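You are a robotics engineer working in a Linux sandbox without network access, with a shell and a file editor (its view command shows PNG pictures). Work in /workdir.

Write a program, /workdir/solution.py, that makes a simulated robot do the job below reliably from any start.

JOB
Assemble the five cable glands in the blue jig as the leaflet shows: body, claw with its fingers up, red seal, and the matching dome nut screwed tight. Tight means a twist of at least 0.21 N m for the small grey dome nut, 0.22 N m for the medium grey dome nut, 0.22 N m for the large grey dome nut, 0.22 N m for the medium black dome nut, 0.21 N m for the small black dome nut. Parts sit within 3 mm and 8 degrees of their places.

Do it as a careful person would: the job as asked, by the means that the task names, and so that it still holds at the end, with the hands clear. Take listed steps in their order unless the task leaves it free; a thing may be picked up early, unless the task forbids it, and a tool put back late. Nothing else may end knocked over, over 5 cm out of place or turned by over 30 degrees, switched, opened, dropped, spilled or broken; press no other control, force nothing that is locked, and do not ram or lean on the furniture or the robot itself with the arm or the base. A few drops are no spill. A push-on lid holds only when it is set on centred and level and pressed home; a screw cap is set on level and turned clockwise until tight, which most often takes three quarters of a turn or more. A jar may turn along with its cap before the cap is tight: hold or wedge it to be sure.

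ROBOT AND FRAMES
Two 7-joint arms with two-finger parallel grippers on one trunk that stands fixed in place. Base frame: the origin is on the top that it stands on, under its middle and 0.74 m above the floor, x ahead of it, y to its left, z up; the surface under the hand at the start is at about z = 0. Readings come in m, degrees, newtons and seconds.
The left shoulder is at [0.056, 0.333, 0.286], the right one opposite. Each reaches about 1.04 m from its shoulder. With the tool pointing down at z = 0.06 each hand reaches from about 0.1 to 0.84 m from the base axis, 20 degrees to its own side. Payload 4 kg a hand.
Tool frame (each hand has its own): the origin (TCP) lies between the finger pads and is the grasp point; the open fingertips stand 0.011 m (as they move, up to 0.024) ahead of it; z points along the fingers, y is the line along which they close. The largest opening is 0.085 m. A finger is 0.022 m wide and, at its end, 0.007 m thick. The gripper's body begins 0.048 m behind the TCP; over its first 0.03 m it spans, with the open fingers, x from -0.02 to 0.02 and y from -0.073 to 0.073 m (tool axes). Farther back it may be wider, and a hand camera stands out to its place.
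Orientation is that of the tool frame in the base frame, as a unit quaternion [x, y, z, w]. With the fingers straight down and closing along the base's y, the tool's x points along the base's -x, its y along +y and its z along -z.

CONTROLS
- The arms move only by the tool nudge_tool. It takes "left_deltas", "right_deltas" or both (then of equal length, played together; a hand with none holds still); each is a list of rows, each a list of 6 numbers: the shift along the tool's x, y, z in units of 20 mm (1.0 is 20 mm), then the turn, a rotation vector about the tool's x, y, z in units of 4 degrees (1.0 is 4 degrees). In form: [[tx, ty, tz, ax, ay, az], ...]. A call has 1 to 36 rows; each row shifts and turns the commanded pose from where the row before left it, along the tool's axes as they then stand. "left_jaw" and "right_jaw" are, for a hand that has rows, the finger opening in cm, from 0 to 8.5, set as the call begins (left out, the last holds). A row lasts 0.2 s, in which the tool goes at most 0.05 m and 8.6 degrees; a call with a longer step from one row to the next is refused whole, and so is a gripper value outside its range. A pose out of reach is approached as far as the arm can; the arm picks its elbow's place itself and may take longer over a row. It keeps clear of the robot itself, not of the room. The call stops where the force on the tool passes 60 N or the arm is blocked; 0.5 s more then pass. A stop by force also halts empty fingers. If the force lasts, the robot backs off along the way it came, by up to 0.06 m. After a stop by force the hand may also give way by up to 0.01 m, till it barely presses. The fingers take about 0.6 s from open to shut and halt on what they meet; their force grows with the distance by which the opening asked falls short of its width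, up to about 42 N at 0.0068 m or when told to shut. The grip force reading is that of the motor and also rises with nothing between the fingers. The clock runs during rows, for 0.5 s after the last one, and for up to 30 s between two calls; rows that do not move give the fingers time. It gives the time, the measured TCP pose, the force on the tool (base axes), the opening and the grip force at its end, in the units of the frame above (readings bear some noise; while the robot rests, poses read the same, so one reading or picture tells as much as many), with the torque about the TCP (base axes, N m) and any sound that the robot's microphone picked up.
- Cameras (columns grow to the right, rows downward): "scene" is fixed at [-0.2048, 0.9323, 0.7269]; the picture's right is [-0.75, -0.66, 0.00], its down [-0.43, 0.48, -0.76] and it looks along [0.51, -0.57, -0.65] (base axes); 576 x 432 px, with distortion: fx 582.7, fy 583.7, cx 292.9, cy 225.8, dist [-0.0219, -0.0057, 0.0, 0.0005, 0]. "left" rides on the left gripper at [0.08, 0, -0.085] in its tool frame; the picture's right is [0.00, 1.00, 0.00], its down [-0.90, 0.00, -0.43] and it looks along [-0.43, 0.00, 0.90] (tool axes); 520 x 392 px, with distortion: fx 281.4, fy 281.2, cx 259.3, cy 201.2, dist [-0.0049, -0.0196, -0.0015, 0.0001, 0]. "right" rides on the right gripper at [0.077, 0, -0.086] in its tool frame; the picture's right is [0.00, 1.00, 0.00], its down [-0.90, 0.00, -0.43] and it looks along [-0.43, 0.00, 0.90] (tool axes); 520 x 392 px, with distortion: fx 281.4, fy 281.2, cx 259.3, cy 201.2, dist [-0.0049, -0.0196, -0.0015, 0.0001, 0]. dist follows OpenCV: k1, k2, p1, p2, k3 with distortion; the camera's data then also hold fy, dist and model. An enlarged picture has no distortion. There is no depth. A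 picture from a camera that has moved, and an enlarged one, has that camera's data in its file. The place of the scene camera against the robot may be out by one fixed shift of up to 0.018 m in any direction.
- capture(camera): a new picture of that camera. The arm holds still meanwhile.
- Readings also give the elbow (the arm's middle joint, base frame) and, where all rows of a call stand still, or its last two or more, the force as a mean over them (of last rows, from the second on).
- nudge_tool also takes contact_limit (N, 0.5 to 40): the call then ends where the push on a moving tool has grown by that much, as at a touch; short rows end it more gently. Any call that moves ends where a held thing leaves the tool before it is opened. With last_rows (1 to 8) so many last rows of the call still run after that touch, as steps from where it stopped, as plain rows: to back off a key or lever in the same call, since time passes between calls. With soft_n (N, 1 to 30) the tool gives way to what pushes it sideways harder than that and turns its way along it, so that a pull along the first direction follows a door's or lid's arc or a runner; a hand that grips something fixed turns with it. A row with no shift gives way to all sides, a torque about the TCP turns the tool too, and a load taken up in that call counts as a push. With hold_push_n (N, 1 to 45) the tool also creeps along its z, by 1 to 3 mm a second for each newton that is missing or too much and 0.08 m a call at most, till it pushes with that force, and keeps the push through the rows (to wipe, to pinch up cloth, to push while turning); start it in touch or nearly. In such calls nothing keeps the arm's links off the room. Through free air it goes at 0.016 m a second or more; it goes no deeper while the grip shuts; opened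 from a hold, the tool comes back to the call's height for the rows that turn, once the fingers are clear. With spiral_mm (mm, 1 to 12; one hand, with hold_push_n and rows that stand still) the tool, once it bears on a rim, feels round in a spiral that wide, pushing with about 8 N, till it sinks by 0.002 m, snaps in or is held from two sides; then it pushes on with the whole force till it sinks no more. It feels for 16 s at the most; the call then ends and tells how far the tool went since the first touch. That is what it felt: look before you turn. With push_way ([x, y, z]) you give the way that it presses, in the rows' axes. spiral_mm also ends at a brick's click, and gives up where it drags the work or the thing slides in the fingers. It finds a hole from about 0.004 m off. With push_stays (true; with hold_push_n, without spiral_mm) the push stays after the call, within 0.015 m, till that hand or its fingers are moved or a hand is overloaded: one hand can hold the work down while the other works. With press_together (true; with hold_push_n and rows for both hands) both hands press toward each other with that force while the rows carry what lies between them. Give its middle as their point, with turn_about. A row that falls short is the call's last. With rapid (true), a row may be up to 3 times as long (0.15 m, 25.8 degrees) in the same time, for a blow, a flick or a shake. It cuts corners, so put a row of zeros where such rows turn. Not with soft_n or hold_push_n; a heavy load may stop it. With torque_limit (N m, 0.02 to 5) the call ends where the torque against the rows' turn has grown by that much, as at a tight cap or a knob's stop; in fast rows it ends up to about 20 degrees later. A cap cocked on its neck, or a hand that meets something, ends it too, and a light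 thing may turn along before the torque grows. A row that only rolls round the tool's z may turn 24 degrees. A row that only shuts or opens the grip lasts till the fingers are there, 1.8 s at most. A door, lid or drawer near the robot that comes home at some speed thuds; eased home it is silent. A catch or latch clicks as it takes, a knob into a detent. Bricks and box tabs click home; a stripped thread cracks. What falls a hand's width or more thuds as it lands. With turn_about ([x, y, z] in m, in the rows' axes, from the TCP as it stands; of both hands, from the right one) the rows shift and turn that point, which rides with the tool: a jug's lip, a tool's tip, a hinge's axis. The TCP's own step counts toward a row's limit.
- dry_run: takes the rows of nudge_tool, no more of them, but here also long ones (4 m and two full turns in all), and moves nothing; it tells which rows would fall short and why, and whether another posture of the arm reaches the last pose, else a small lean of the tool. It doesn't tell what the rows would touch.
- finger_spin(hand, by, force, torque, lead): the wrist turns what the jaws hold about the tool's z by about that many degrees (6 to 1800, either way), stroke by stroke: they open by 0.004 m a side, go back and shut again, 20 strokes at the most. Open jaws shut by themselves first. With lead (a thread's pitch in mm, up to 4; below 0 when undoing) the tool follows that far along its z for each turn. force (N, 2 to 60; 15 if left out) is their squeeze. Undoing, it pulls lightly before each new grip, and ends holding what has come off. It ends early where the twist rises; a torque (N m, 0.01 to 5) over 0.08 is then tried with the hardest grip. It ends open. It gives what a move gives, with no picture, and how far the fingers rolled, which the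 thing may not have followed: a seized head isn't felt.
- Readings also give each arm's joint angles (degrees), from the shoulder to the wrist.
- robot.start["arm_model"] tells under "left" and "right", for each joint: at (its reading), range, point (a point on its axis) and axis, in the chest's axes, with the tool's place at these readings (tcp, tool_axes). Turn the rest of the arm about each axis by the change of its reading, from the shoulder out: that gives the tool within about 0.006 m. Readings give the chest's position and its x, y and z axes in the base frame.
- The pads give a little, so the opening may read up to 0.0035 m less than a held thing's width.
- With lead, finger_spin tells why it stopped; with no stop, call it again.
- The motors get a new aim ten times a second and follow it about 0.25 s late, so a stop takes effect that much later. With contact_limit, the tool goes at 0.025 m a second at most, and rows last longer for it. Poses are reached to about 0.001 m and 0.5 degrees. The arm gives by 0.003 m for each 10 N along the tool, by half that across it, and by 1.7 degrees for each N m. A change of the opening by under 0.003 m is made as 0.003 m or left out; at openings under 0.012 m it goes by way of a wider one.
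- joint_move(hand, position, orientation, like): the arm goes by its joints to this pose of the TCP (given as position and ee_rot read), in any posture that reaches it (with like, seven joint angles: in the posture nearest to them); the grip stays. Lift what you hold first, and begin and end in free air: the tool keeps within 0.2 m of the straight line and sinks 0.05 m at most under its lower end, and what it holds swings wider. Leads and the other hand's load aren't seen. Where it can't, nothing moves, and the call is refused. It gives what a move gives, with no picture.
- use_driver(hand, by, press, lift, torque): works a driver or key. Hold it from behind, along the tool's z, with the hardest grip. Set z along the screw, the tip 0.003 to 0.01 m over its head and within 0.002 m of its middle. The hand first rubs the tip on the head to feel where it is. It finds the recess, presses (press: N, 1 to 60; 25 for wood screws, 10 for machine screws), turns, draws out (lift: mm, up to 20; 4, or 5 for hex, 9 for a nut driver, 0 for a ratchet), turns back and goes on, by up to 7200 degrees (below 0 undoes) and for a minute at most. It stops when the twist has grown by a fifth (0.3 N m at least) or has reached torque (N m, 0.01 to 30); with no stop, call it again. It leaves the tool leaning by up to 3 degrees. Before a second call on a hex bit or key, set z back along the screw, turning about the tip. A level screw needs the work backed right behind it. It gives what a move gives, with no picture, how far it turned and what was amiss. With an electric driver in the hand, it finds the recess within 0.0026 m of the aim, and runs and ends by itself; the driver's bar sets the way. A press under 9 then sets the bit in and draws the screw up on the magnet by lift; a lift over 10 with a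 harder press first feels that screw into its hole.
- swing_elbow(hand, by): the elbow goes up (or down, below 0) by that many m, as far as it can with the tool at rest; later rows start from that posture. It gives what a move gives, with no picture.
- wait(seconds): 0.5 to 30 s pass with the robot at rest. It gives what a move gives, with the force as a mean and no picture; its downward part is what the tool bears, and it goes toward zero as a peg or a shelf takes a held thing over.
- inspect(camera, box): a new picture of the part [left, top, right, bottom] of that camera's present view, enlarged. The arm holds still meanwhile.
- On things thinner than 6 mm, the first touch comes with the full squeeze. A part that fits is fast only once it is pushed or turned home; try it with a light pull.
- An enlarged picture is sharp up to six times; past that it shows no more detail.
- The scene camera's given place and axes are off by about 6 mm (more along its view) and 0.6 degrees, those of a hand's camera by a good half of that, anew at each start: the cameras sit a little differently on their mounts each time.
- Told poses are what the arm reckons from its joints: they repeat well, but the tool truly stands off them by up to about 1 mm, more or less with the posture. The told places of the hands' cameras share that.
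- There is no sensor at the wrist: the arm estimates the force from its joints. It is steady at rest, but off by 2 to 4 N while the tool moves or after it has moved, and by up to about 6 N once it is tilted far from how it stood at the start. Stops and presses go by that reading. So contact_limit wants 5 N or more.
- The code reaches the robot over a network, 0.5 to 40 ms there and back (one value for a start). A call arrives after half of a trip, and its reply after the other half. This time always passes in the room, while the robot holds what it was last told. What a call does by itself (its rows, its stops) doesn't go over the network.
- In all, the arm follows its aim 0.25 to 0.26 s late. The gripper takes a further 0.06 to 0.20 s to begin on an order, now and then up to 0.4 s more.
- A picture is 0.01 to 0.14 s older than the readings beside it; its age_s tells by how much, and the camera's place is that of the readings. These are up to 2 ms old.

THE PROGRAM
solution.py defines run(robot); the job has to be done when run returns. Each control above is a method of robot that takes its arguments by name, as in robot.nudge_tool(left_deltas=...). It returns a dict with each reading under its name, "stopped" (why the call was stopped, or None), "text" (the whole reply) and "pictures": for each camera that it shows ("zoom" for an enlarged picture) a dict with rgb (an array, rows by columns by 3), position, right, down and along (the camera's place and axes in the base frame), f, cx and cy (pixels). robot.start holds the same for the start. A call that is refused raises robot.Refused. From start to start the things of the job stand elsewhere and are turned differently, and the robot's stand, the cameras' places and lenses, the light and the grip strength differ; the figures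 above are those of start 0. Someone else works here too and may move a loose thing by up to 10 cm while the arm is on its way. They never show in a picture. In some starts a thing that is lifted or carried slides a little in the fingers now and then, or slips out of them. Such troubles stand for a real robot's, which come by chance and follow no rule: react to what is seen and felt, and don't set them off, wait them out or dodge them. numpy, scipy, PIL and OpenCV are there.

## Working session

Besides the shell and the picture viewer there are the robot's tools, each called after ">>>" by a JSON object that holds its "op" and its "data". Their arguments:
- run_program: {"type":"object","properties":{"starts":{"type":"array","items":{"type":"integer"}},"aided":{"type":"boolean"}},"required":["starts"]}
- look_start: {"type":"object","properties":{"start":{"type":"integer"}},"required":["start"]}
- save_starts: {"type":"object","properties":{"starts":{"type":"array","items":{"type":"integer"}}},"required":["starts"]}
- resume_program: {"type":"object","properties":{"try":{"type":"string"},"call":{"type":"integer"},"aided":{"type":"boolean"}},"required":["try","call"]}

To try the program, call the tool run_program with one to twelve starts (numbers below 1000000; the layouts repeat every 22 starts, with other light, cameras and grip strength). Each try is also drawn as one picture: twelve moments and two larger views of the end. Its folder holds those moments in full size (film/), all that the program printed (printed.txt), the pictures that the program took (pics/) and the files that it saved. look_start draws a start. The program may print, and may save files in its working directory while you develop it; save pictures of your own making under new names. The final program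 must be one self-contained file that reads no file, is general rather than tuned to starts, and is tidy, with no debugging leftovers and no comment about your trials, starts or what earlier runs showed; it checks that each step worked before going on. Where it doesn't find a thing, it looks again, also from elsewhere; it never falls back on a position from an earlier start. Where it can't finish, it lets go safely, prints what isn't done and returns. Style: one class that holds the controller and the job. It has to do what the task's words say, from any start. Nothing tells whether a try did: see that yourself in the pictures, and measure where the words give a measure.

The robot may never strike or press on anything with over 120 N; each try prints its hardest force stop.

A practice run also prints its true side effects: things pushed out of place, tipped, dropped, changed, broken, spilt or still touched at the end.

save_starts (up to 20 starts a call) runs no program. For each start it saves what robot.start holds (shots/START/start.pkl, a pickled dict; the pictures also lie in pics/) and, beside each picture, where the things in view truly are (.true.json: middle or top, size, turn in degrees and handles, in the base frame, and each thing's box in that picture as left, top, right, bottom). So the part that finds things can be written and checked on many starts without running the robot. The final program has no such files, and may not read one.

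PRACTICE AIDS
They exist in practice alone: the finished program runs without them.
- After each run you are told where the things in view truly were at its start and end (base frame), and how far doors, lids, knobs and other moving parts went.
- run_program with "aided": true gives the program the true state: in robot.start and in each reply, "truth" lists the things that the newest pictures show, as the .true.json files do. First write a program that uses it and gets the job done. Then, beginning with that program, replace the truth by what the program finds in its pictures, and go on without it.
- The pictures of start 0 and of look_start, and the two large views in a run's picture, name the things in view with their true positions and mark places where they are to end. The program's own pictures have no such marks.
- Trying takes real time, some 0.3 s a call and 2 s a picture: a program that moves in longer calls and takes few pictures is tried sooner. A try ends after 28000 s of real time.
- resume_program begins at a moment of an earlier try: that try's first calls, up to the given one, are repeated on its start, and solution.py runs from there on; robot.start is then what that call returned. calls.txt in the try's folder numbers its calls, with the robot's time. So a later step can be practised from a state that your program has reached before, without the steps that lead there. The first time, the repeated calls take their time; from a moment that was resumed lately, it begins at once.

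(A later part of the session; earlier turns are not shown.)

```bash
cd /workdir; cat src/e_job.py; cat src/d_arm.py
```

```text
# ---------------------------------------------------------------- the job

class GlandAssembler:
    def __init__(self, robot):
        self.robot = robot
        self.state = robot.wait(seconds=0.5)
        self.aim = self.pose()
        self.opening = self.state["left_grip_width"]
        self.camera_error, self.mountings = np.zeros(6), []
        self.lens = robot.capture(camera="left")["pictures"]["left"]
        self.viewed(self.lens)
        self.jig = None
        self.pockets, self.parts, self.boards, self.clutter = [], [], [], []
        self.held, self.strays, self.looks, self.first_places = None, [], [], []

    # ---- moving

    def pose(self):
        return np.array(self.state["left_position"]), Rotation.from_quat(self.state["left_ee_rot"]).as_matrix()

    def follow(self, poses, opening=None, **options):
        """Takes the tool through the poses. Returns why it stopped short, or None."""
        poses = poses or [self.aim]
        if opening is not None:
            self.opening = opening
            options["left_jaw"] = float(np.clip(opening, 0, OPEN)) * 100
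        for first in range(0, len(poses), 36):
            path = [self.aim] + poses[first:first + 36]
            rows = [np.r_[a[1].T @ (b[0] - a[0]) / 0.02, Rotation.from_matrix(a[1].T @ b[1]).as_rotvec(degrees=True) / 4]
                    for a, b in zip(path, path[1:])]
            self.state = self.robot.nudge_tool(left_deltas=np.round(rows, 6).tolist(), **options)
            trouble = self.state["stopped"] or next((key for key in self.state if "out of reach" in key), None)
            if trouble:
                self.aim = self.reached(path)
                return trouble
            self.aim = path[-1]
        return None

    def reached(self, path):
        """The commanded pose after a stop: the point of the path nearest to the tool, else the tool's own pose."""
        position, turn = self.pose()
        fine = path[:1] + [pose for a, b in zip(path, path[1:]) for pose in between(a, b, 0.0003, 0.5)]
        miss = [np.linalg.norm(p - position) + 0.05 * np.linalg.norm(r - turn) for p, r in fine]
        return fine[int(np.argmin(miss))] if min(miss) < 0.002 else (position, turn)

    def move(self, position, turn=None, step=0.03, **options):
        return self.follow(between(self.aim, (position, self.aim[1] if turn is None else turn), step), **options)

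    def grip(self, opening):
        return self.follow([], opening)

    def clearance(self, positions, turns, hull, skip=(), table=True):
        """The least distance between the hull, at each of the poses, and everything known to stand about."""
        points = positions[:, None] + np.einsum("nij,kj->nki", turns, hull[:, :3])
        gaps = np.minimum(self.fixture_gap(points), points[..., 2] + 0.004 if table else np.inf)
        things = without(self.things(), *self.pockets, *skip)
        columns = [(part.centre, girth(part) * (1.1 if part.kind in HEXAGONAL else 1), part.centre[2] + HEIGHT[part.kind])
                   for part in things]
        columns += [(pocket.centre, ACROSS_FLATS[pocket.size] * 0.55 + 0.005, RIM) for pocket in self.pockets]
        low, high = points.min((0, 1)) - 0.12, points.max((0, 1)) + 0.12
        for centre, radius, top in columns + self.clutter:
            if (centre[:2] > low[:2]).all() and (centre[:2] < high[:2]).all() and top > low[2]:
                gaps = np.minimum(gaps, column_gap(points, centre, radius, top))
        return (gaps - hull[:, 3]).min(1)

    def hull(self):
        """The outline of the hand as it is, with the part that it holds."""
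        hull = hand_hull(max(self.opening, self.state["left_grip_width"]))
        if self.held is None:
            return hull
        points = self.held.grasp[0] + skin(self.held.kind, self.held.size)[::4] @ self.held.grasp[1].T
        return np.vstack([hull, np.c_[points, np.zeros(len(points))]])

    def things(self):
        return self.parts + self.pockets + [part for pocket in self.pockets for part in pocket.stack]

    def fixture_gap(self, points):
        gaps = robot_gap(points)
        if self.jig:
            local = (points - self.jig.centre) @ self.jig.turn
            gaps = np.minimum(gaps, box_gap(local, np.array([-0.047, -0.205, -1]), np.array([0.037, 0.205, 0.005])))
            for low, high in self.boards:
                face = (low[0] - local[..., 0]) * np.sin(BOARD_SLOPE) + local[..., 2] * np.cos(BOARD_SLOPE)
                gaps = np.minimum(gaps, np.maximum(face, box_gap(local, low, high)))
        return gaps

    def fly(self, position, turn):
        """Takes the hand through free air to a pose, over a higher way where the direct one is not clear."""
        hull = self.hull()
        share = np.linspace(0, 1, 25)[:, None]
        for rise in (0, 0.03, 0.06, 0.1, 0.15, 0.22):
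            level = min(self.aim[0][2], position[2]) + rise
            stops = np.array([self.aim[0], position])
            stops[:, 2] = np.maximum(stops[:, 2], level)
            joints = joints_for(stops, np.array([self.aim[1], turn]))[0]
            start = joints[0] if rise else np.array(self.state["left_joint angles"])
            ends = self.clearance(stops, np.array([self.aim[1], turn]), hull).min()
            if self.clearance(*pose_for(start + (joints[1] - start) * share), hull).min() > min(0.015, ends - 0.004):
                break
        if rise:
            self.move(stops[0], step=0.04)
        try:
            self.state = self.robot.joint_move(hand="left", position=stops[1].tolist(), like=joints[1].tolist(),
                                               orientation=Rotation.from_matrix(turn).as_quat().tolist())
        except self.robot.Refused as refusal:
            self.note("  refused", str(refusal), stops[1], joints[1])
            return str(refusal)
        self.aim = self.pose() if self.state["stopped"] else (stops[1], turn)
        return self.state["stopped"] or (self.move(position, step=0.04) if stops[1, 2] > position[2] else None)

    # ---- looking

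    @property
    def mount(self):
        """The hand camera in the tool frame, as the mean over all pictures so far."""
        placing = dict(zip(("position", "right", "down", "along"), np.mean(self.mountings, axis=0)))
        return make_camera({**self.lens, **placing}, self.camera_error)

    def picture(self, point=None, half_width=0.05):
        """A picture of the hand camera: the whole view, or enlarged around a point."""
        if point is None:
            return self.viewed(self.robot.capture(camera="left")["pictures"]["left"])
        position, turn = self.pose()
        local = turn.T @ (point - position)
        full = np.array(np.shape(self.lens["rgb"])[1::-1]) / 2
        depth = max((local - self.mount.eye) @ self.mount.axes[2], 0.05)
        half = full * np.clip(self.mount.focus[0] * half_width / depth / full[0], 1 / 6, 1)
        middle = np.clip(project(self.mount, local), half, 2 * full - half)
        box = np.rint(np.r_[middle - half, middle + half]).astype(int).tolist()
        return self.viewed(self.robot.inspect(camera="left", box=box)["pictures"]["zoom"])

    def viewed(self, picture):
        """The view of a picture, with the tool's pose at its moment, which is finer than a reading."""
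        position, turn = self.pose()
        self.mountings.append(np.array([picture["position"] - position, picture["right"], picture["down"], picture["along"]]) @ turn)
        view = make_view(picture, self.camera_error)
        turn = view.axes.T @ self.mount.axes
        view.tool = view.eye - turn @ self.mount.eye, turn
        self.off = (view.tool[0] - self.aim[0]) @ turn * 1000  # DEV
        return view

    def face(self, point, distance, yaw=None, slant=10.0):
        """Points the camera at a point from about above, with a free line of sight. Returns whether it could."""
        yaws, leans = np.array(list(product(np.arange(0, 360, 15), np.arange(-40, 31, 10)))).T
        turns = np.array([facing(a, b) for a, b in zip(yaws, leans)])
        sights = turns @ unit(self.mount.axes[2] - 0.25 * self.mount.axes[1])
        for span in distance * np.array([1, 1.4, 1.9]):
            positions = point - span * sights - turns @ self.mount.eye
            joints, cost = joints_for(positions, turns)
            cost += (np.degrees(np.arccos(-sights[:, 2])) - slant) ** 2 / 200
            cost += np.abs(joints - self.state["left_joint angles"]).max(1) / 100
            cost += abs(joints[:, 6]) / 200 if yaw is None else abs(wrap(yaws - yaw)) / 15
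            cost[self.clearance(positions, turns, hand_hull(OPEN)) < 0.025] = np.inf
            rays = point - sights[:, None] * np.linspace(0.04, span, 12)[:, None]
            cost += 100 * np.maximum(0.03 - self.fixture_gap(rays).min(1), 0)
            for i in np.argsort(cost)[:4]:
                if np.isfinite(cost[i]) and not self.fly(positions[i], turns[i]):
                    return True
        return False

    def park_right_arm(self):
        self.state = self.robot.joint_move(hand="right", position=[0.37, -0.33, 0.35], like=[0, 0, 0, 95, 0, 85, 90],
                                           orientation=Rotation.from_matrix(facing(90)).as_quat().tolist())

    def find_jig(self):
        for x, y in ((0.28, 0.4), (0.28, 0.2), (0.28, 0.6), (0.42, 0.4), (0.15, 0.65), (0.3, 0.0)):
            if self.face(np.array([x, y, 0]), 0.5, yaw=0):
                self.jig = find_plate(self.picture())
                if self.jig:
                    self.pockets = [SimpleNamespace(kind="pocket", size=size, black=black, stack=[], tight=False,
                                                    in_doubt=False, tries=0, turn=self.jig.turn @ yawed(30),
                                                    centre=self.jig.centre + self.jig.turn[:, 1] * offset)
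                                    for size, black, offset in POCKETS]
                    return True
        return False

    def sight_pockets(self, indices, reach):
        """Camera data, pocket index, pixel of the rim's middle and rotation for each pocket that shows well."""
        sightings = []
        for i in indices:
            pocket = self.pockets[i]
            view = self.picture(pocket.centre + RIM * UP, 0.06 + reach)
            ray = unit(view.eye - pocket.centre - RIM * UP)
            centre, turn, _ = fit([view], outline_of(pocket), pocket.centre, pocket.turn,
                                  [shift((1, 0, 0), reach), shift((0, 1, 0), reach), shift(ray, 0.008)])
            centre, turn, score = fit([view], outline_of(pocket), centre, turn, [
                shift((1, 0, 0), 0.001), shift((0, 1, 0), 0.001), shift(ray, 0.004), swing(UP, 2)])
            if score > 0.4:
                sightings.append((view.picture, i, project(view, centre + RIM * UP)))
        return sightings

    def calibrate(self):
        """Finds the pockets, and how the camera truly sits on the hand, from views at several turns of the wrist."""
        sightings = self.sight_pockets((0, 2, 4), 0.015)
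        self.adjust(sightings)
        for middle, offset in ((1, -100), (1, 0), (3, 0), (3, 100), (2, 100)):
            point = self.pockets[middle].centre + RIM * UP
            if self.face(point, 0.2, yaw=bearing_of(point) + offset, slant=20):
                sightings += self.sight_pockets((middle - 1, middle, middle + 1), 0.012)
                miss = self.adjust(sightings)
        return miss

    def adjust(self, sightings):
        """Fits the camera's error and the pockets' places to the sightings. Returns the median miss in m."""
        offsets = np.array([offset for _, _, offset in POCKETS])[:, None]

        def misses(x):
            centres = np.c_[x[6:16].reshape(5, 2), np.full(5, RIM)]
            row = centres[:, :2] - x[16:18] - offsets * [-np.sin(x[18]), np.cos(x[18])]
            seen = []
            for picture, i, pixel in sightings:
                camera = make_camera(picture, x[:6])
                span = np.linalg.norm(centres[i] - camera.eye)
                seen.append((project(camera, centres[i]) - pixel) / camera.focus * 0.2 / 0.0004 * min(span / 0.2, 1))
            return np.r_[np.concatenate(seen), x[:3] / 0.006, x[3:6] / 0.012, row.ravel() / 0.001]

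        start = np.r_[self.camera_error, np.concatenate([pocket.centre[:2] for pocket in self.pockets]),
                      self.jig.centre[:2], np.radians(heading_of(self.jig.turn))]
        x = least_squares(misses, least_squares(misses, start, x_scale=1e-3, loss="soft_l1").x, x_scale=1e-3, loss="cauchy").x
        self.camera_error = x[:6]
        self.jig.centre, self.jig.turn = np.r_[x[16:18], 0], spin(UP * x[18])
        for pocket, place in zip(self.pockets, x[6:16].reshape(5, 2)):
            pocket.centre, pocket.turn = np.r_[place, 0], self.jig.turn @ yawed(30)
        self.note("adjust", x[:3] * 1000, np.degrees(x[3:6]), x[16:18], np.degrees(x[18]))
        return np.median(np.abs(misses(x)[:-16])) * 0.0004



# ---------------------------------------------------------------- the arm

def facing(yaw, lean=0.0):
    """Tool orientation: fingers down, camera side toward yaw, fingers leaning toward that side by lean."""
    return yawed(yaw) @ np.diag([1.0, -1.0, -1.0]) @ spin([0, np.radians(lean), 0])


def bearing_of(point):
    return np.degrees(np.arctan2(point[..., 1] - SHOULDER[1], point[..., 0] - SHOULDER[0]))


def fingertip(opening):
    """How far the fingertips stand ahead of the TCP at an opening."""
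    return np.sqrt(0.0575 ** 2 - (0.037 - (OPEN - opening) / 2) ** 2) - 0.033


def joints_for(positions, turns):
    """Elbow-up joint angles for tool poses, and a cost that grows toward the arm's limits (infinite beyond)."""
    wrist = positions - HAND * turns[:, :, 2] - SHOULDER
    span, out = np.linalg.norm(wrist, axis=1), np.hypot(wrist[:, 0], wrist[:, 1])
    bend = np.pi - np.arccos(np.clip((UPPER_ARM ** 2 + FOREARM ** 2 - span ** 2) / (2 * UPPER_ARM * FOREARM), -1, 1))
    pitch = np.arctan2(out, wrist[:, 2]) - np.arctan2(FOREARM * np.sin(bend), UPPER_ARM + FOREARM * np.cos(bend))
    heading = np.arctan2(wrist[:, 1], wrist[:, 0])
    local = Rotation.from_euler("ZY", np.c_[heading, pitch + bend]).as_matrix().transpose(0, 2, 1) @ turns
    joints = np.degrees(np.c_[-heading, pitch, 0 * pitch, bend, np.arctan2(local[:, 1, 2], local[:, 0, 2]),
                              np.arccos(np.clip(local[:, 2, 2], -1, 1)), np.arctan2(-local[:, 2, 1], local[:, 2, 0])])
    spare = np.c_[160 - abs(joints[:, 0]), joints[:, 1] + 30, (143.8 - joints[:, 3]) * 5, joints[:, 3] - 20,
                  115 - abs(joints[:, 4]), (joints[:, 5] - 6) * 2, 112 - joints[:, 5], 166 - abs(joints[:, 6])]
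    cost = (np.maximum(1 - spare / 20, 0) ** 2).sum(1)
    return joints, np.where((spare.min(1) > 0) & (out > 0.08), cost, np.inf)


def pose_for(joints):
    shoulder = Rotation.from_euler("ZYZ", joints[:, :3] * [-1, 1, 1], degrees=True)
    elbow = shoulder * Rotation.from_euler("Y", joints[:, 3:4], degrees=True)
    tool = elbow * Rotation.from_euler("ZYZ", joints[:, 4:] - [0, 0, 180], degrees=True)
    return SHOULDER + UPPER_ARM * shoulder.apply(UP) + FOREARM * elbow.apply(UP) + HAND * tool.apply(UP), tool.as_matrix()


def hand_hull(opening):
    """Spheres (x, y, z, radius) in the tool frame that outline the fingers, the palm, the camera and the wrist."""
    tip, half = fingertip(opening), opening / 2
    hull = [(x, side * (half + out), tip - back, 0) for side in (1, -1) for x in np.linspace(-0.011, 0.011, 5)
            for back, out in ((0, 0), (0, 0.0075), (0.011, 0), (0.011, 0.008), (0.016, 0.0135), (0.026, 0.0195))]
    hull += [(x, side * y, z, 0.008) for side in (1, -1) for x in (-0.01, 0.01)
             for y, z in ((half + 0.018, tip - 0.039), (half + 0.025, tip - 0.051), (0.06, -0.06), (0.066, -0.078))]
    hull += [(0, y, -0.068, 0.021) for y in (-0.03, 0, 0.03)]
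    hull += [(0, 0, z, 0.046) for z in (-0.11, -0.15, -0.25, -0.31)]
    hull += [(0.082, 0, -0.1, 0.03), (0.05, 0, -0.11, 0.03), (0, 0, -0.195, 0.075)]
    return np.array(hull)


def box_gap(points, low, high):
    """Distance from points to a box, negative inside."""
    beyond = np.maximum(low - points, points - high)
    return np.linalg.norm(np.maximum(beyond, 0), axis=-1) + np.minimum(beyond.max(-1), 0)


def column_gap(points, centre, radius, top):
    beyond = np.stack([np.linalg.norm(points[..., :2] - centre[:2], axis=-1) - radius, points[..., 2] - top], -1)
    return np.linalg.norm(np.maximum(beyond, 0), axis=-1) + np.minimum(beyond.max(-1), 0)


def robot_gap(points):
    """Distance from points to the arm's own base and to the post between the arms."""
    pole = np.stack([points[..., 0] + 0.35 * np.maximum(points[..., 2] - 0.1, 0), points[..., 1]], -1)
    return np.minimum.reduce([
        column_gap(points, SHOULDER, 0.047, 0.33), np.linalg.norm(points - SHOULDER, axis=-1) - 0.075,
        box_gap(points, SHOULDER - [0.048, 0.035, 1], SHOULDER + [0, 0.035, -0.13]),
        column_gap(points, np.zeros(2), 0.053, 0.1), np.linalg.norm(pole, axis=-1) - 0.025,
        box_gap(points, np.array([-0.125, -0.029, 0.086]), np.array([0.073, 0.029, 0.109]))])


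def between(start, end, step=0.03, degrees=7.0):
    """Poses from start (not included) to end on a straight line, in rows that the arm accepts."""
    twist = Rotation.from_matrix(start[1].T @ end[1]).as_rotvec()
    count = int(max(np.linalg.norm(end[0] - start[0]) / step, np.degrees(np.linalg.norm(twist)) / degrees) + 0.999)
    return [(start[0] + (end[0] - start[0]) * share, start[1] @ spin(twist * share))
            for share in np.arange(1, count + 1) / max(count, 1)]


def arc(start, end, pace):
    """Poses from start to end round the arm's base; with a pace over 1 the reach changes later than the heading."""
    ends, tilts = [], []
    for position, turn in (start, end):
        wrist = position - HAND * turn[:, 2]
        heading, yaw = bearing_of(wrist), yaw_of(turn)
        ends.append([heading, wrap(yaw - heading), np.linalg.norm((wrist - SHOULDER)[:2]), position[2]])
        tilts.append(yawed(-yaw) @ turn)
    ends, twist = np.array(ends), Rotation.from_matrix(tilts[0].T @ tilts[1]).as_rotvec()

    def pose_at(share):
        eased = share ** pace if pace >= 1 else 1 - (1 - share) ** (1 / pace)
        heading, yaw, reach, height = ends[0] + (ends[1] - ends[0]) * [share, share, eased, share]
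        turn = yawed(heading + yaw) @ tilts[0] @ spin(twist * share)
        return (SHOULDER + yawed(heading)[:, 0] * reach + HAND * turn[:, 2]) * [1, 1, 0] + height * UP, turn

    shares = np.linspace(0, 1, 41)
    fine = [pose_at(share) for share in shares]
    rows = np.cumsum([0] + [max(np.linalg.norm(b[0] - a[0]) / 0.03, np.linalg.norm(b[1] - a[1]) / 0.17, 1e-6)
                            for a, b in zip(fine, fine[1:])])
    return [pose_at(share) for share in np.interp(np.linspace(0, rows[-1], int(rows[-1]) + 2)[1:], rows, shares)]


def yaw_of(turn):
    return np.degrees(np.arctan2(turn[0, 1], -turn[1, 1]))


def grip_width(part):
    return 2 * (NECK[part.size] if part.kind == "body" else girth(part))


def grasp_of(part, yaw, lean, higher=0.0):
    """An upright part's foot and rotation in the tool frame when it is gripped with the tool at yaw and lean."""
    turn, slope = facing(yaw, lean), abs(np.sin(np.radians(lean)))
    corner = max(0.0, 0.011 - 0.0025 / max(slope, 0.01))
    height = TIP[part.kind] + higher + (0.011 - corner) * slope
    touch = np.array([-np.sign(lean) * corner, 0, fingertip(grip_width(part))])
    return touch - turn.T @ UP * height, turn.T @ part.turn


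def loose_grasp(part, yaw, lean, height, depth):
    """Grasp and gripped width for a part in any attitude, with the fingertips depth beyond a point of its axis."""
    axes = facing(yaw, lean).T @ part.turn
    points = (skin(part.kind, part.size) - height * UP) @ axes.T
    covered_width = 2 * np.abs(points[(abs(points[:, 0]) < 0.011) & (points[:, 2] < depth), 1]).max(initial=0)
    width = min(covered_width, 2 * girth(part))
    return ((fingertip(width) - depth) * UP - height * axes[:, 2], axes), width


def upright_lean(grasp):
    """The lean of the tool at which a part, held in a grasp, is upright."""
    return np.degrees(np.arctan2(grasp[1][0, 2], -grasp[1][2, 2]))


def tool_pose(grasp, centre, turn):
    """The tool pose that puts a part, held in a grasp, at centre with rotation turn."""
    tool = turn @ grasp[1].T
    return centre - tool @ grasp[0], tool


def way_back(turn):
    """The step back along the tool's axis that gains one unit of height."""
    return turn[..., 2] / turn[..., 2:, 2]


def stacked(poses):
    return tuple(np.array(column) for column in zip(*poses))
```

```bash
cd /workdir; sed -n 1,330p src/f_job.py
```

```text
    # ---- finding the loose parts

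    def notice(self, view):
        """Enters the upright loose parts that a picture shows among the known parts, and returns them."""
        found = []
        for part in find_parts(view):
            top = part.centre + HEIGHT[part.kind] * UP
            sight = top + unit(view.eye - top) * np.linspace(0, 0.25, 26)[:, None]
            over_jig = (abs((sight[:4] - self.jig.centre) @ self.jig.turn) < [0.03, 0.2, 1]).all(1).any()
            if over_jig or self.fixture_gap(sight).min() < 0 or self.in_clutter(part):
                continue
            rivals = [other for other in self.parts if overlap(part, other)]
            if all(part.evidence > other.evidence - 0.03 for other in rivals):
                self.parts = without(self.parts, *rivals) + [part]
                found.append(part)
        return found

    def in_clutter(self, part):
        return any(np.linalg.norm(part.centre[:2] - centre) < radius - 0.02 for centre, radius, _ in self.clutter)

    def lookouts(self, turn=0):
        """Points round the jig whose surroundings together cover the work place; turn varies them."""
        points = []
        for row, ys in zip((0.19, 0, -0.21), ((0.21, -0.02, -0.26), (-0.26, -0.02, 0.21), (0.21, -0.02, -0.26))):
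            for y in ys:
                point = self.jig.centre + self.jig.turn @ (np.array([row, y, 0]) + 0.05 * np.sign(turn) * yawed(turn)[0])
                outward = (point - SHOULDER) * [1, 1, 0]
                points.append(point + unit(outward) * max(0.12 - np.linalg.norm(outward), 0))
        return points

    def survey(self, turn=0):
        """Looks over the whole work place for parts, boards and other things; turn varies the points of view."""
        views = []
        for point in self.lookouts(turn):
            if self.face(point, 0.4, yaw=bearing_of(point) + wrap(turn, 180)):
                view = self.picture(point, LOOKOUT)
                self.notice(view)
                if not turn:
                    self.looks.append(SimpleNamespace(point=point, pose=self.aim, view=view))
                    self.dump("survey", view, self.jig, point=point)
                    views.append(self.picture())
        if views:
            self.boards, self.clutter = find_furniture(views, self.jig, self.parts)
            self.parts = [part for part in self.parts if not self.in_clutter(part)
                          and self.fixture_gap(part.centre[None] + HEIGHT[part.kind] * UP)[0] > 0]
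            self.first_places = [part.centre for part in self.parts]
        self.note("survey", " ".join(f"{p.kind}{p.size}{'b' * p.black}({p.centre[0]:.3f},{p.centre[1]:.3f}):{p.score:.2f}" for p in sorted(self.parts, key=lambda p: (p.kind, p.size))))
        self.note("furniture", np.array(self.boards), [(c.round(3), round(r, 3)) for c, r, _ in self.clutter])

    def search_around(self, point):
        for turn in (-50, 50):
            if self.face(point * [1, 1, 0], 0.36, yaw=bearing_of(point) + turn):
                self.notice(self.picture(point * [1, 1, 0], 0.18))

    def locate(self, wanted):
        """An upright loose part like the wanted one, freshly seen from close by, or None."""
        def suits(part):
            return (part.kind, part.size, part.black) == (wanted.kind, wanted.size, wanted.black)

        for turn in (None, 70, 200):
            if turn:
                self.survey(turn)
            for _ in range(6):
                likely = max(filter(suits, self.parts), key=lambda part: part.score, default=None)
                if likely is None:
                    break
                near = self.face(likely.centre + 0.01 * UP, 0.21, slant=5)
                self.parts, wanted.centre = without(self.parts, likely), likely.centre
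                view = self.picture(likely.centre, 0.1) if near else None
                seen = self.notice(view) if near else []
                self.note("look", wanted.kind, wanted.size, likely.centre[:2], " ".join(f"{p.kind}{p.size}{'b' * p.black}:{p.score:.2f}" for p in seen), near and "slant %.0f" % np.degrees(np.arccos(unit(view.eye - likely.centre)[2])))
                part = next(filter(suits, seen), None)
                if part is None:
                    self.search_around(likely.centre)
                elif np.linalg.norm(part.centre - likely.centre) < 0.02 and self.refine(part, view, 0.002) > 0.45:
                    return part
        return None

    def screened(self, view, things):
        """The view, with a test of which points the fingers or the things hide in it."""
        position, turn = view.tool
        width = self.state["left_grip_width"]

        def hidden(points):
            local, eye = (points - position) @ turn, (view.eye - position) @ turn
            rays = local[:, None] + (eye - local)[:, None] * np.linspace(0.01, 0.8, 40)[:, None]
            gone = ((abs(rays[..., 0]) < 0.012) & (abs(rays[..., 1]) > width / 2 + 0.0005)
                    & (rays[..., 2] < fingertip(width) + 0.001) & (rays[..., 2] > -0.1)).any(1)
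            for thing in things:
                if len(points) and np.linalg.norm(points[0] - thing.centre) < 0.1:
                    gone |= covered(shape(thing.kind, thing.size), (points - thing.centre) @ thing.turn,
                                    (view.eye - thing.centre) @ thing.turn)
            return gone

        view.hidden = hidden
        return view

    def view_of(self, thing, others=()):
        """An enlarged picture of a thing that the others may partly hide."""
        view = self.picture(thing.centre + 0.015 * thing.turn[:, 2], 1.35 * (girth(thing) + 0.016))
        return self.screened(view, without(others, thing))

    def refine(self, thing, view, reach):
        """Corrects the place of an upright thing by a picture. Returns how well it shows."""
        self.dump("refine", view, thing, held=self.held and dict(vars(self.held)))
        centre, turn, score = fit([view], outline_of(thing), thing.centre, thing.turn, level_freedoms(thing, reach))
        self.note("  refine", thing.kind, "%.2f" % score, (centre - thing.centre)[:2] * 1000, "off", self.off)
        if score > 0.45:
            thing.centre, thing.turn = centre, turn
        return score

    def familiar(self):
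        """The known things, without loose ones that have turned up since the first survey: those may be mislaid parts."""
        return without(self.things(), *(part for part in self.parts if all(
            np.linalg.norm(part.centre - place) > 0.008 for place in self.first_places)))

    def unexplained_view(self, part, point, half_width, before=None):
        """An enlarged picture whose edges are dimmed or blanked where they can't be those of a mislaid part."""
        view = self.screened(self.picture(point, half_width), self.familiar())
        height, width = view.rgb.shape[:2]
        known = np.zeros((height, width), np.uint8)
        for thing in self.familiar():
            points = thing.centre + contour(thing.kind, thing.size, thing.turn.T @ (view.eye - thing.centre))[0] @ thing.turn.T
            radius = round(0.001 * view.focus[0] / np.linalg.norm(view.eye - thing.centre))
            for pixel in np.rint(project(view, points)).clip(-99, 999).astype(int).tolist():
                cv2.circle(known, pixel, radius, 1, -1)
        table = on_plane(view, np.dstack(np.mgrid[:height, :width][::-1]).reshape(-1, 2), 0.015).reshape(height, width, 3)
        sights = table[::4, ::4, None] + unit(view.eye - table[::4, ::4, None]) * np.linspace(0, 0.25, 8)[:, None]
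        blocked = cv2.resize((self.fixture_gap(sights).min(2) < -0.006).astype(np.uint8), (width, height))
        red, blue = hue_of(cv2.GaussianBlur(view.rgb, (0, 0), 1), table_colour(view, point))
        foreign = red < 0.35 if part.kind == "seal" else (red > 0.5) | (blue > 0.55)
        possible = 1 - (blocked | cv2.erode(foreign.astype(np.uint8), np.ones((7, 7))))
        if before:
            possible &= changes(view.rgb, sample(before.rgb, project(before, table)))
        view.unexplained = possible * (1 - known.astype(np.float32))
        view.edges = view.edges * (possible * (1 - known.astype(np.float32) / 2))[..., None]
        return view

    def ranked(self, part, views, seeds):
        """The poses fitted from the seeds, best first, without those at which a known part of its kind stands."""
        poses = [fit_freely(views, part, *seed) for seed in seeds]
        twins = [middle_of(thing) for thing in self.familiar() if thing.kind == part.kind]
        return sorted((pose for pose in poses if all(np.linalg.norm(pose[0] + HEIGHT[part.kind] / 2 * pose[1][:, 2] - twin) > 0.012
                                                     for twin in twins)), key=lambda pose: -pose[2])

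    def examine(self, part, look):
        """Repeats a look of the first survey and seeks a part among what has changed. Returns whether it is there."""
        if self.fly(*look.pose):
            return False
        wide = self.unexplained_view(part, look.point, LOOKOUT, look.view)
        seeds = [(*pose, wide.eye) for height in (0.014, 0.045)
                 for pose in distinct(likely_poses(wide, part, look.point + height * UP, 320, 0.00125), part, 8)]
        poses = self.ranked(part, [wide], seeds)
        self.note("examine", part.kind, part.size, look.point, [(p[0].round(3).tolist(), round(tilt_of(p[1])), round(p[2], 2)) for p in poses[:3]])
        self.dump("examine", wide, part, point=look.point)
        for _ in range(3):
            if not poses or poses[0][2] < 0.42:
                break
            here = [pose for pose in poses if np.linalg.norm((pose[0] - poses[0][0])[:2]) < 0.04]
            poses = without(poses, *here)
            if self.pin_down(part, here, [wide]):
                return True
        return False

    def pin_down(self, part, poses, views=()):
        """Settles a part's pose by two close pictures, from poses that are guessed or seen. Returns whether it shows."""
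        for slant, turn in ((8, 0), (30, 120)):
            point = poses[0][0] + HEIGHT[part.kind] / 2 * poses[0][1][:, 2]
            eye = views[-1].eye if views else point + UP
            point = eye + (point - eye) * (eye[2] - np.clip(point[2], 0.008, 0.06 if views else 0.03)) / (eye - point)[2]
            if not self.face(point, 0.2, yaw=yaw_of(self.aim[1]) + turn if turn else None, slant=slant):
                return False
            view = self.unexplained_view(part, point, 0.07)
            views = [*views, view]
            seeds = [(*pose[:2], eye) for pose in distinct(poses, part, 3)]
            seeds += [(*pose, view.eye) for height in (0.014, 0.04)
                      for pose in distinct(likely_poses(view, part, point * [1, 1, 0] + height * UP, 192, 0.0008), part, 8)]
            seeds += [(pocket.centre + SEAT[part.kind] * UP, pocket.turn, view.eye) for pocket in self.pockets
                      if self.takes(pocket, part) and np.linalg.norm((pocket.centre - point)[:2]) < 0.04]
            poses = self.ranked(part, views, seeds)
            self.note("  close", [(p[0].round(3).tolist(), round(tilt_of(p[1])), round(p[2], 2)) for p in distinct(poses, part, 3)])
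            self.dump("close", view, part, point=point, n=len(views), best=poses[:1])
            if not poses or poses[0][2] < 0.38:
                return False
        centre, turn, score = max(poses[0], fit_freely(views, part, *flipped(part, *poses[0][:2]), view.eye), key=lambda pose: pose[2])
        lowest = (centre + skin(part.kind, part.size) @ turn.T)[:, 2].min()
        self.note("  pinned", centre, "tilt %.0f" % tilt_of(turn), "%.2f" % score, "low %.1f" % (1000 * lowest))
        if score < 0.5 or lowest < -0.004:
            return False
        part.centre, part.turn, part.score, part.evidence = centre, turn, score, 0.0
        return True

    # ---- planning grasps

    def strain(self, poses, opening, skip=(), rises=(0, 0.02, HOVER), slanting=False):
        """How awkward each tool pose is, with the upright or slanting way down to it; infinite where it can't be had."""
        positions, turns = stacked(poses)
        ways = way_back(turns) if slanting else UP
        joints, cost = joints_for(positions, turns)
        cost = np.maximum(cost, joints_for(positions + rises[-1] * ways, turns)[1])
        hull = hand_hull(opening)
        for rise in rises:
            free = np.isfinite(cost)
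            if free.any():
                gap = self.clearance((positions + rise * ways)[free], turns[free], hull, skip)
                cost[free] += np.where(gap > 0.0015, np.maximum(1 - gap / 0.008, 0) ** 2 * 2, np.inf)
        return cost + abs(joints[:, 6]) / 300

    def plan_seat(self, part, grasp, pocket):
        """Cost and rotation of the best way to put a part, held in a grasp, in its place in a pocket."""
        turns = [pocket.turn @ yawed(angle) for angle in range(0, 360, 60 if part.kind == "body" else 15)]
        foot = pocket.centre + (SEAT[part.kind] + DROP[part.kind]) * UP
        cost = self.strain([tool_pose(grasp, foot, turn) for turn in turns], grip_width(part) + 0.01, [part] + pocket.stack)
        return cost.min(), turns[int(cost.argmin())]

    def plan_grasp(self, part, pocket=None):
        """The best way to take an upright part, and whether that also serves to fit it in the pocket; or None."""
        flat = heading_of(part.turn) + 90
        angles = np.arange(0, 360, 10)
        on_corners = (angles % 60 > 0) & (part.kind == "nut")
        width, options = grip_width(part), []
        for lean in (0, 12, -12, 20, -20, -26, -30, 30, -33, -36, -40, 40, -46, -55, 55):
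            if options and min(option.cost for option in options) < (lean / 20) ** 2:
                break
            grasps = [grasp_of(part, flat + angle, lean, 0.0105 * high) for angle, high in zip(angles, on_corners)]
            poses = [tool_pose(grasp, part.centre, part.turn) for grasp in grasps]
            for gap, penalty in ((0.014, 0), (0.01, 0.4), (0.006, 1.5)):
                cost = self.strain(poses, width + gap, [part], slanting=True) + penalty + (lean / 20) ** 2 + 4 * on_corners
                for i in np.argsort(cost)[:3]:
                    if np.isfinite(cost[i]):
                        onward = self.plan_seat(part, grasps[i], pocket)[0] if pocket and abs(lean) <= 20 else np.inf
                        options.append(SimpleNamespace(cost=cost[i] + min(onward, 8), grasp=grasps[i], width=width,
                                                       opening=width + gap, direct=onward < 8))
        best = min(options, key=lambda option: option.cost, default=None)
        self.note("  plan", best and ("%.2f" % best.cost, round(best.opening - width, 3), best.direct, round(upright_lean(best.grasp))))
        return best

    def plan_rescue(self, part):
        """The best way to take a part in any attitude so that it can be turned toward upright, or None."""
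        axis = part.turn[:, 2]
        yaws = np.degrees(np.arctan2(axis[1], axis[0])) + np.add.outer([0, 180], [0, 15, -15, 30, -30, 90]).ravel()
        if abs(axis[2]) > 0.85:
            yaws = heading_of(part.turn) + 90 + np.arange(0, 360, 60 if part.kind in HEXAGONAL else 20)
        options = []
        for height, depth in product((0.0135, 0.005, 0.024), (0.006, 0.003, 0.001)):
            for yaw, lean in product(yaws, range(-60, 61, 10) if height < HEIGHT[part.kind] - 0.002 else ()):
                grasp, width = loose_grasp(part, yaw, lean, height, depth)
                pose = tool_pose(grasp, part.centre, part.turn)
                remaining = max(upright_lean(grasp) - 65, -upright_lean(grasp) - 45, 0)
                cost = (remaining / 5 + (lean / 40) ** 2 + 15 * abs(grasp[1][1, 2])
                        + 400 * (0.006 - depth) + (height != 0.0135))
                if width > 0.008 and (pose[0] + hand_hull(width)[:, :3] @ pose[1].T)[:, 2].min() > 0.0015:
                    options.append(SimpleNamespace(cost=cost, grasp=grasp, width=width, pose=pose))
        best = None
        for gap, penalty in ((0.014, 0), (0.007, 1.5)) if options else ():
            opening = 2 * girth(part) * (1.155 if part.kind in HEXAGONAL and abs(axis[2]) <= 0.85 else 1) + gap
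            cost = self.strain([option.pose for option in options], opening, slanting=True)
            cost += [option.cost + penalty for option in options]
            if cost.min() < (best.cost if best else np.inf):
                option = options[int(cost.argmin())]
                best = SimpleNamespace(cost=cost.min(), grasp=option.grasp, width=option.width, opening=opening)
        self.note("  rescue", best and ("%.2f" % best.cost, round(best.width, 4), round(best.opening, 3), round(upright_lean(best.grasp)), best.grasp[0].round(3).tolist()))
        return best

    def plan_rest(self, part):
        """Tool pose that puts the held part on a free spot of the table, as near upright as it can be."""
        xs, ys = np.meshgrid(np.arange(-0.22, 0.2, 0.03), np.arange(-0.3, 0.25, 0.03))
        spots = self.jig.centre + np.c_[xs.ravel(), ys.ravel(), 0 * xs.ravel()] @ self.jig.turn.T
        room = self.clearance(spots + 0.004 * UP, np.tile(np.eye(3), (len(spots), 1, 1)), np.zeros((1, 4)), table=False)
        reach = np.linalg.norm((spots - SHOULDER)[:, :2], axis=1)
        effort = 3 * np.linalg.norm(spots - self.aim[0], axis=1) + 60 * np.maximum(0.06 - room, 0) + 20 * np.maximum(0.28 - reach, 0)
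        choice = [i for i in np.argsort(effort)[:40] if room[i] > girth(part) + 0.008]
        points = part.grasp[0] + skin(part.kind, part.size) @ part.grasp[1].T
        middle = part.grasp[0] + HEIGHT[part.kind] / 2 * part.grasp[1][:, 2]
        upright = upright_lean(part.grasp)
        for lean in sorted([np.clip(upright, -75, 75), *range(-75, 76, 5)], key=lambda lean: abs(wrap(lean - upright))) if choice else ():
            down = -facing(0, lean)[2]
            height = max((points @ down).max(), (hand_hull(part.width)[:, :3] @ down).max() + 0.002)
            turns = [facing(yaw, lean) for yaw in range(0, 360, 20)]
            poses = [(spots[i] - turn @ middle * [1, 1, 0] + height * UP, turn) for i in choice for turn in turns]
            cost = self.strain(poses, part.width + 0.01) + np.repeat(effort[choice], len(turns))
            for i in np.argsort(cost)[:6]:
                if np.isfinite(cost[i]) and self.route(poses[i][0] + self.carry_height() * UP, poses[i][1]) is not None:
                    self.note("  set down", poses[i][0], "tilt", round(wrap(lean - upright)), "lean %.0f" % lean, "%.1f" % cost[i])
                    return poses[i]
        return None

    # ---- picking and placing

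    def lower(self, position, slow):
        """Goes down to a position, the last stretch slowly and watching for a touch. Returns the height left."""
        if self.aim[0][2] > position[2] + slow + 0.002:
            if self.move(position + slow * UP):
                return self.aim[0][2] - position[2]
        self.move(position, step=0.004, contact_limit=TOUCH)
        self.note("  lower", "left %.1f" % ((self.pose()[0][2] - position[2]) * 1000), (self.pose()[0] - position)[:2] * 1000, self.state["left_contact_force"], self.state["stopped"])
        return self.pose()[0][2] - position[2] if self.state["stopped"] else 0.0

    def feel_in(self):
        """Feels round with the held part on a rim until it sinks in."""
        before = self.pose()[0]  # DEV
        self.follow([], hold_push_n=TOUCH, spiral_mm=3, push_way=(-self.aim[1][2]).tolist())
        self.aim = self.pose()
        self.note("  feel", (self.aim[0] - before) * 1000, self.state["left_contact_force"], self.state["stopped"], self.state["text"][:300])

    def rise(self, height=HOVER):
        return self.move(self.aim[0] + height * UP, step=0.02)

    def pick(self, part, plan):
        """Grips a part if it is still where it was seen. Returns whether it is held."""
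        position, turn = tool_pose(plan.grasp, part.centre, part.turn)
        hover = position + HOVER * way_back(turn)
        if self.fly(hover, turn):
            return False
        self.grip(plan.opening)
        if any(part is other for other in self.parts):
            view = self.view_of(part, self.things())
            centre, _, score = fit([view], outline_of(part), part.centre, part.turn, level_freedoms(part, 0.005))
            self.note("  hover", "%.2f" % score, (centre - part.centre) @ turn[:, :2] * 1000, "off", self.off)
            if score < 0.4 or np.linalg.norm(centre - part.centre) > 0.0022 + 0.003 * np.hypot(*turn[:2, 2]):
                self.mislay(part)
                return False
        held = self.lower(position, HOVER) < 0.002 and self.take_hold(part, plan.width)
        if not held:
            self.grip(plan.opening)
        if self.move(hover, step=0.02) and held and self.track() is None or not held:
            self.mislay(part)
        return self.held is part

    def take_hold(self, part, width):
```

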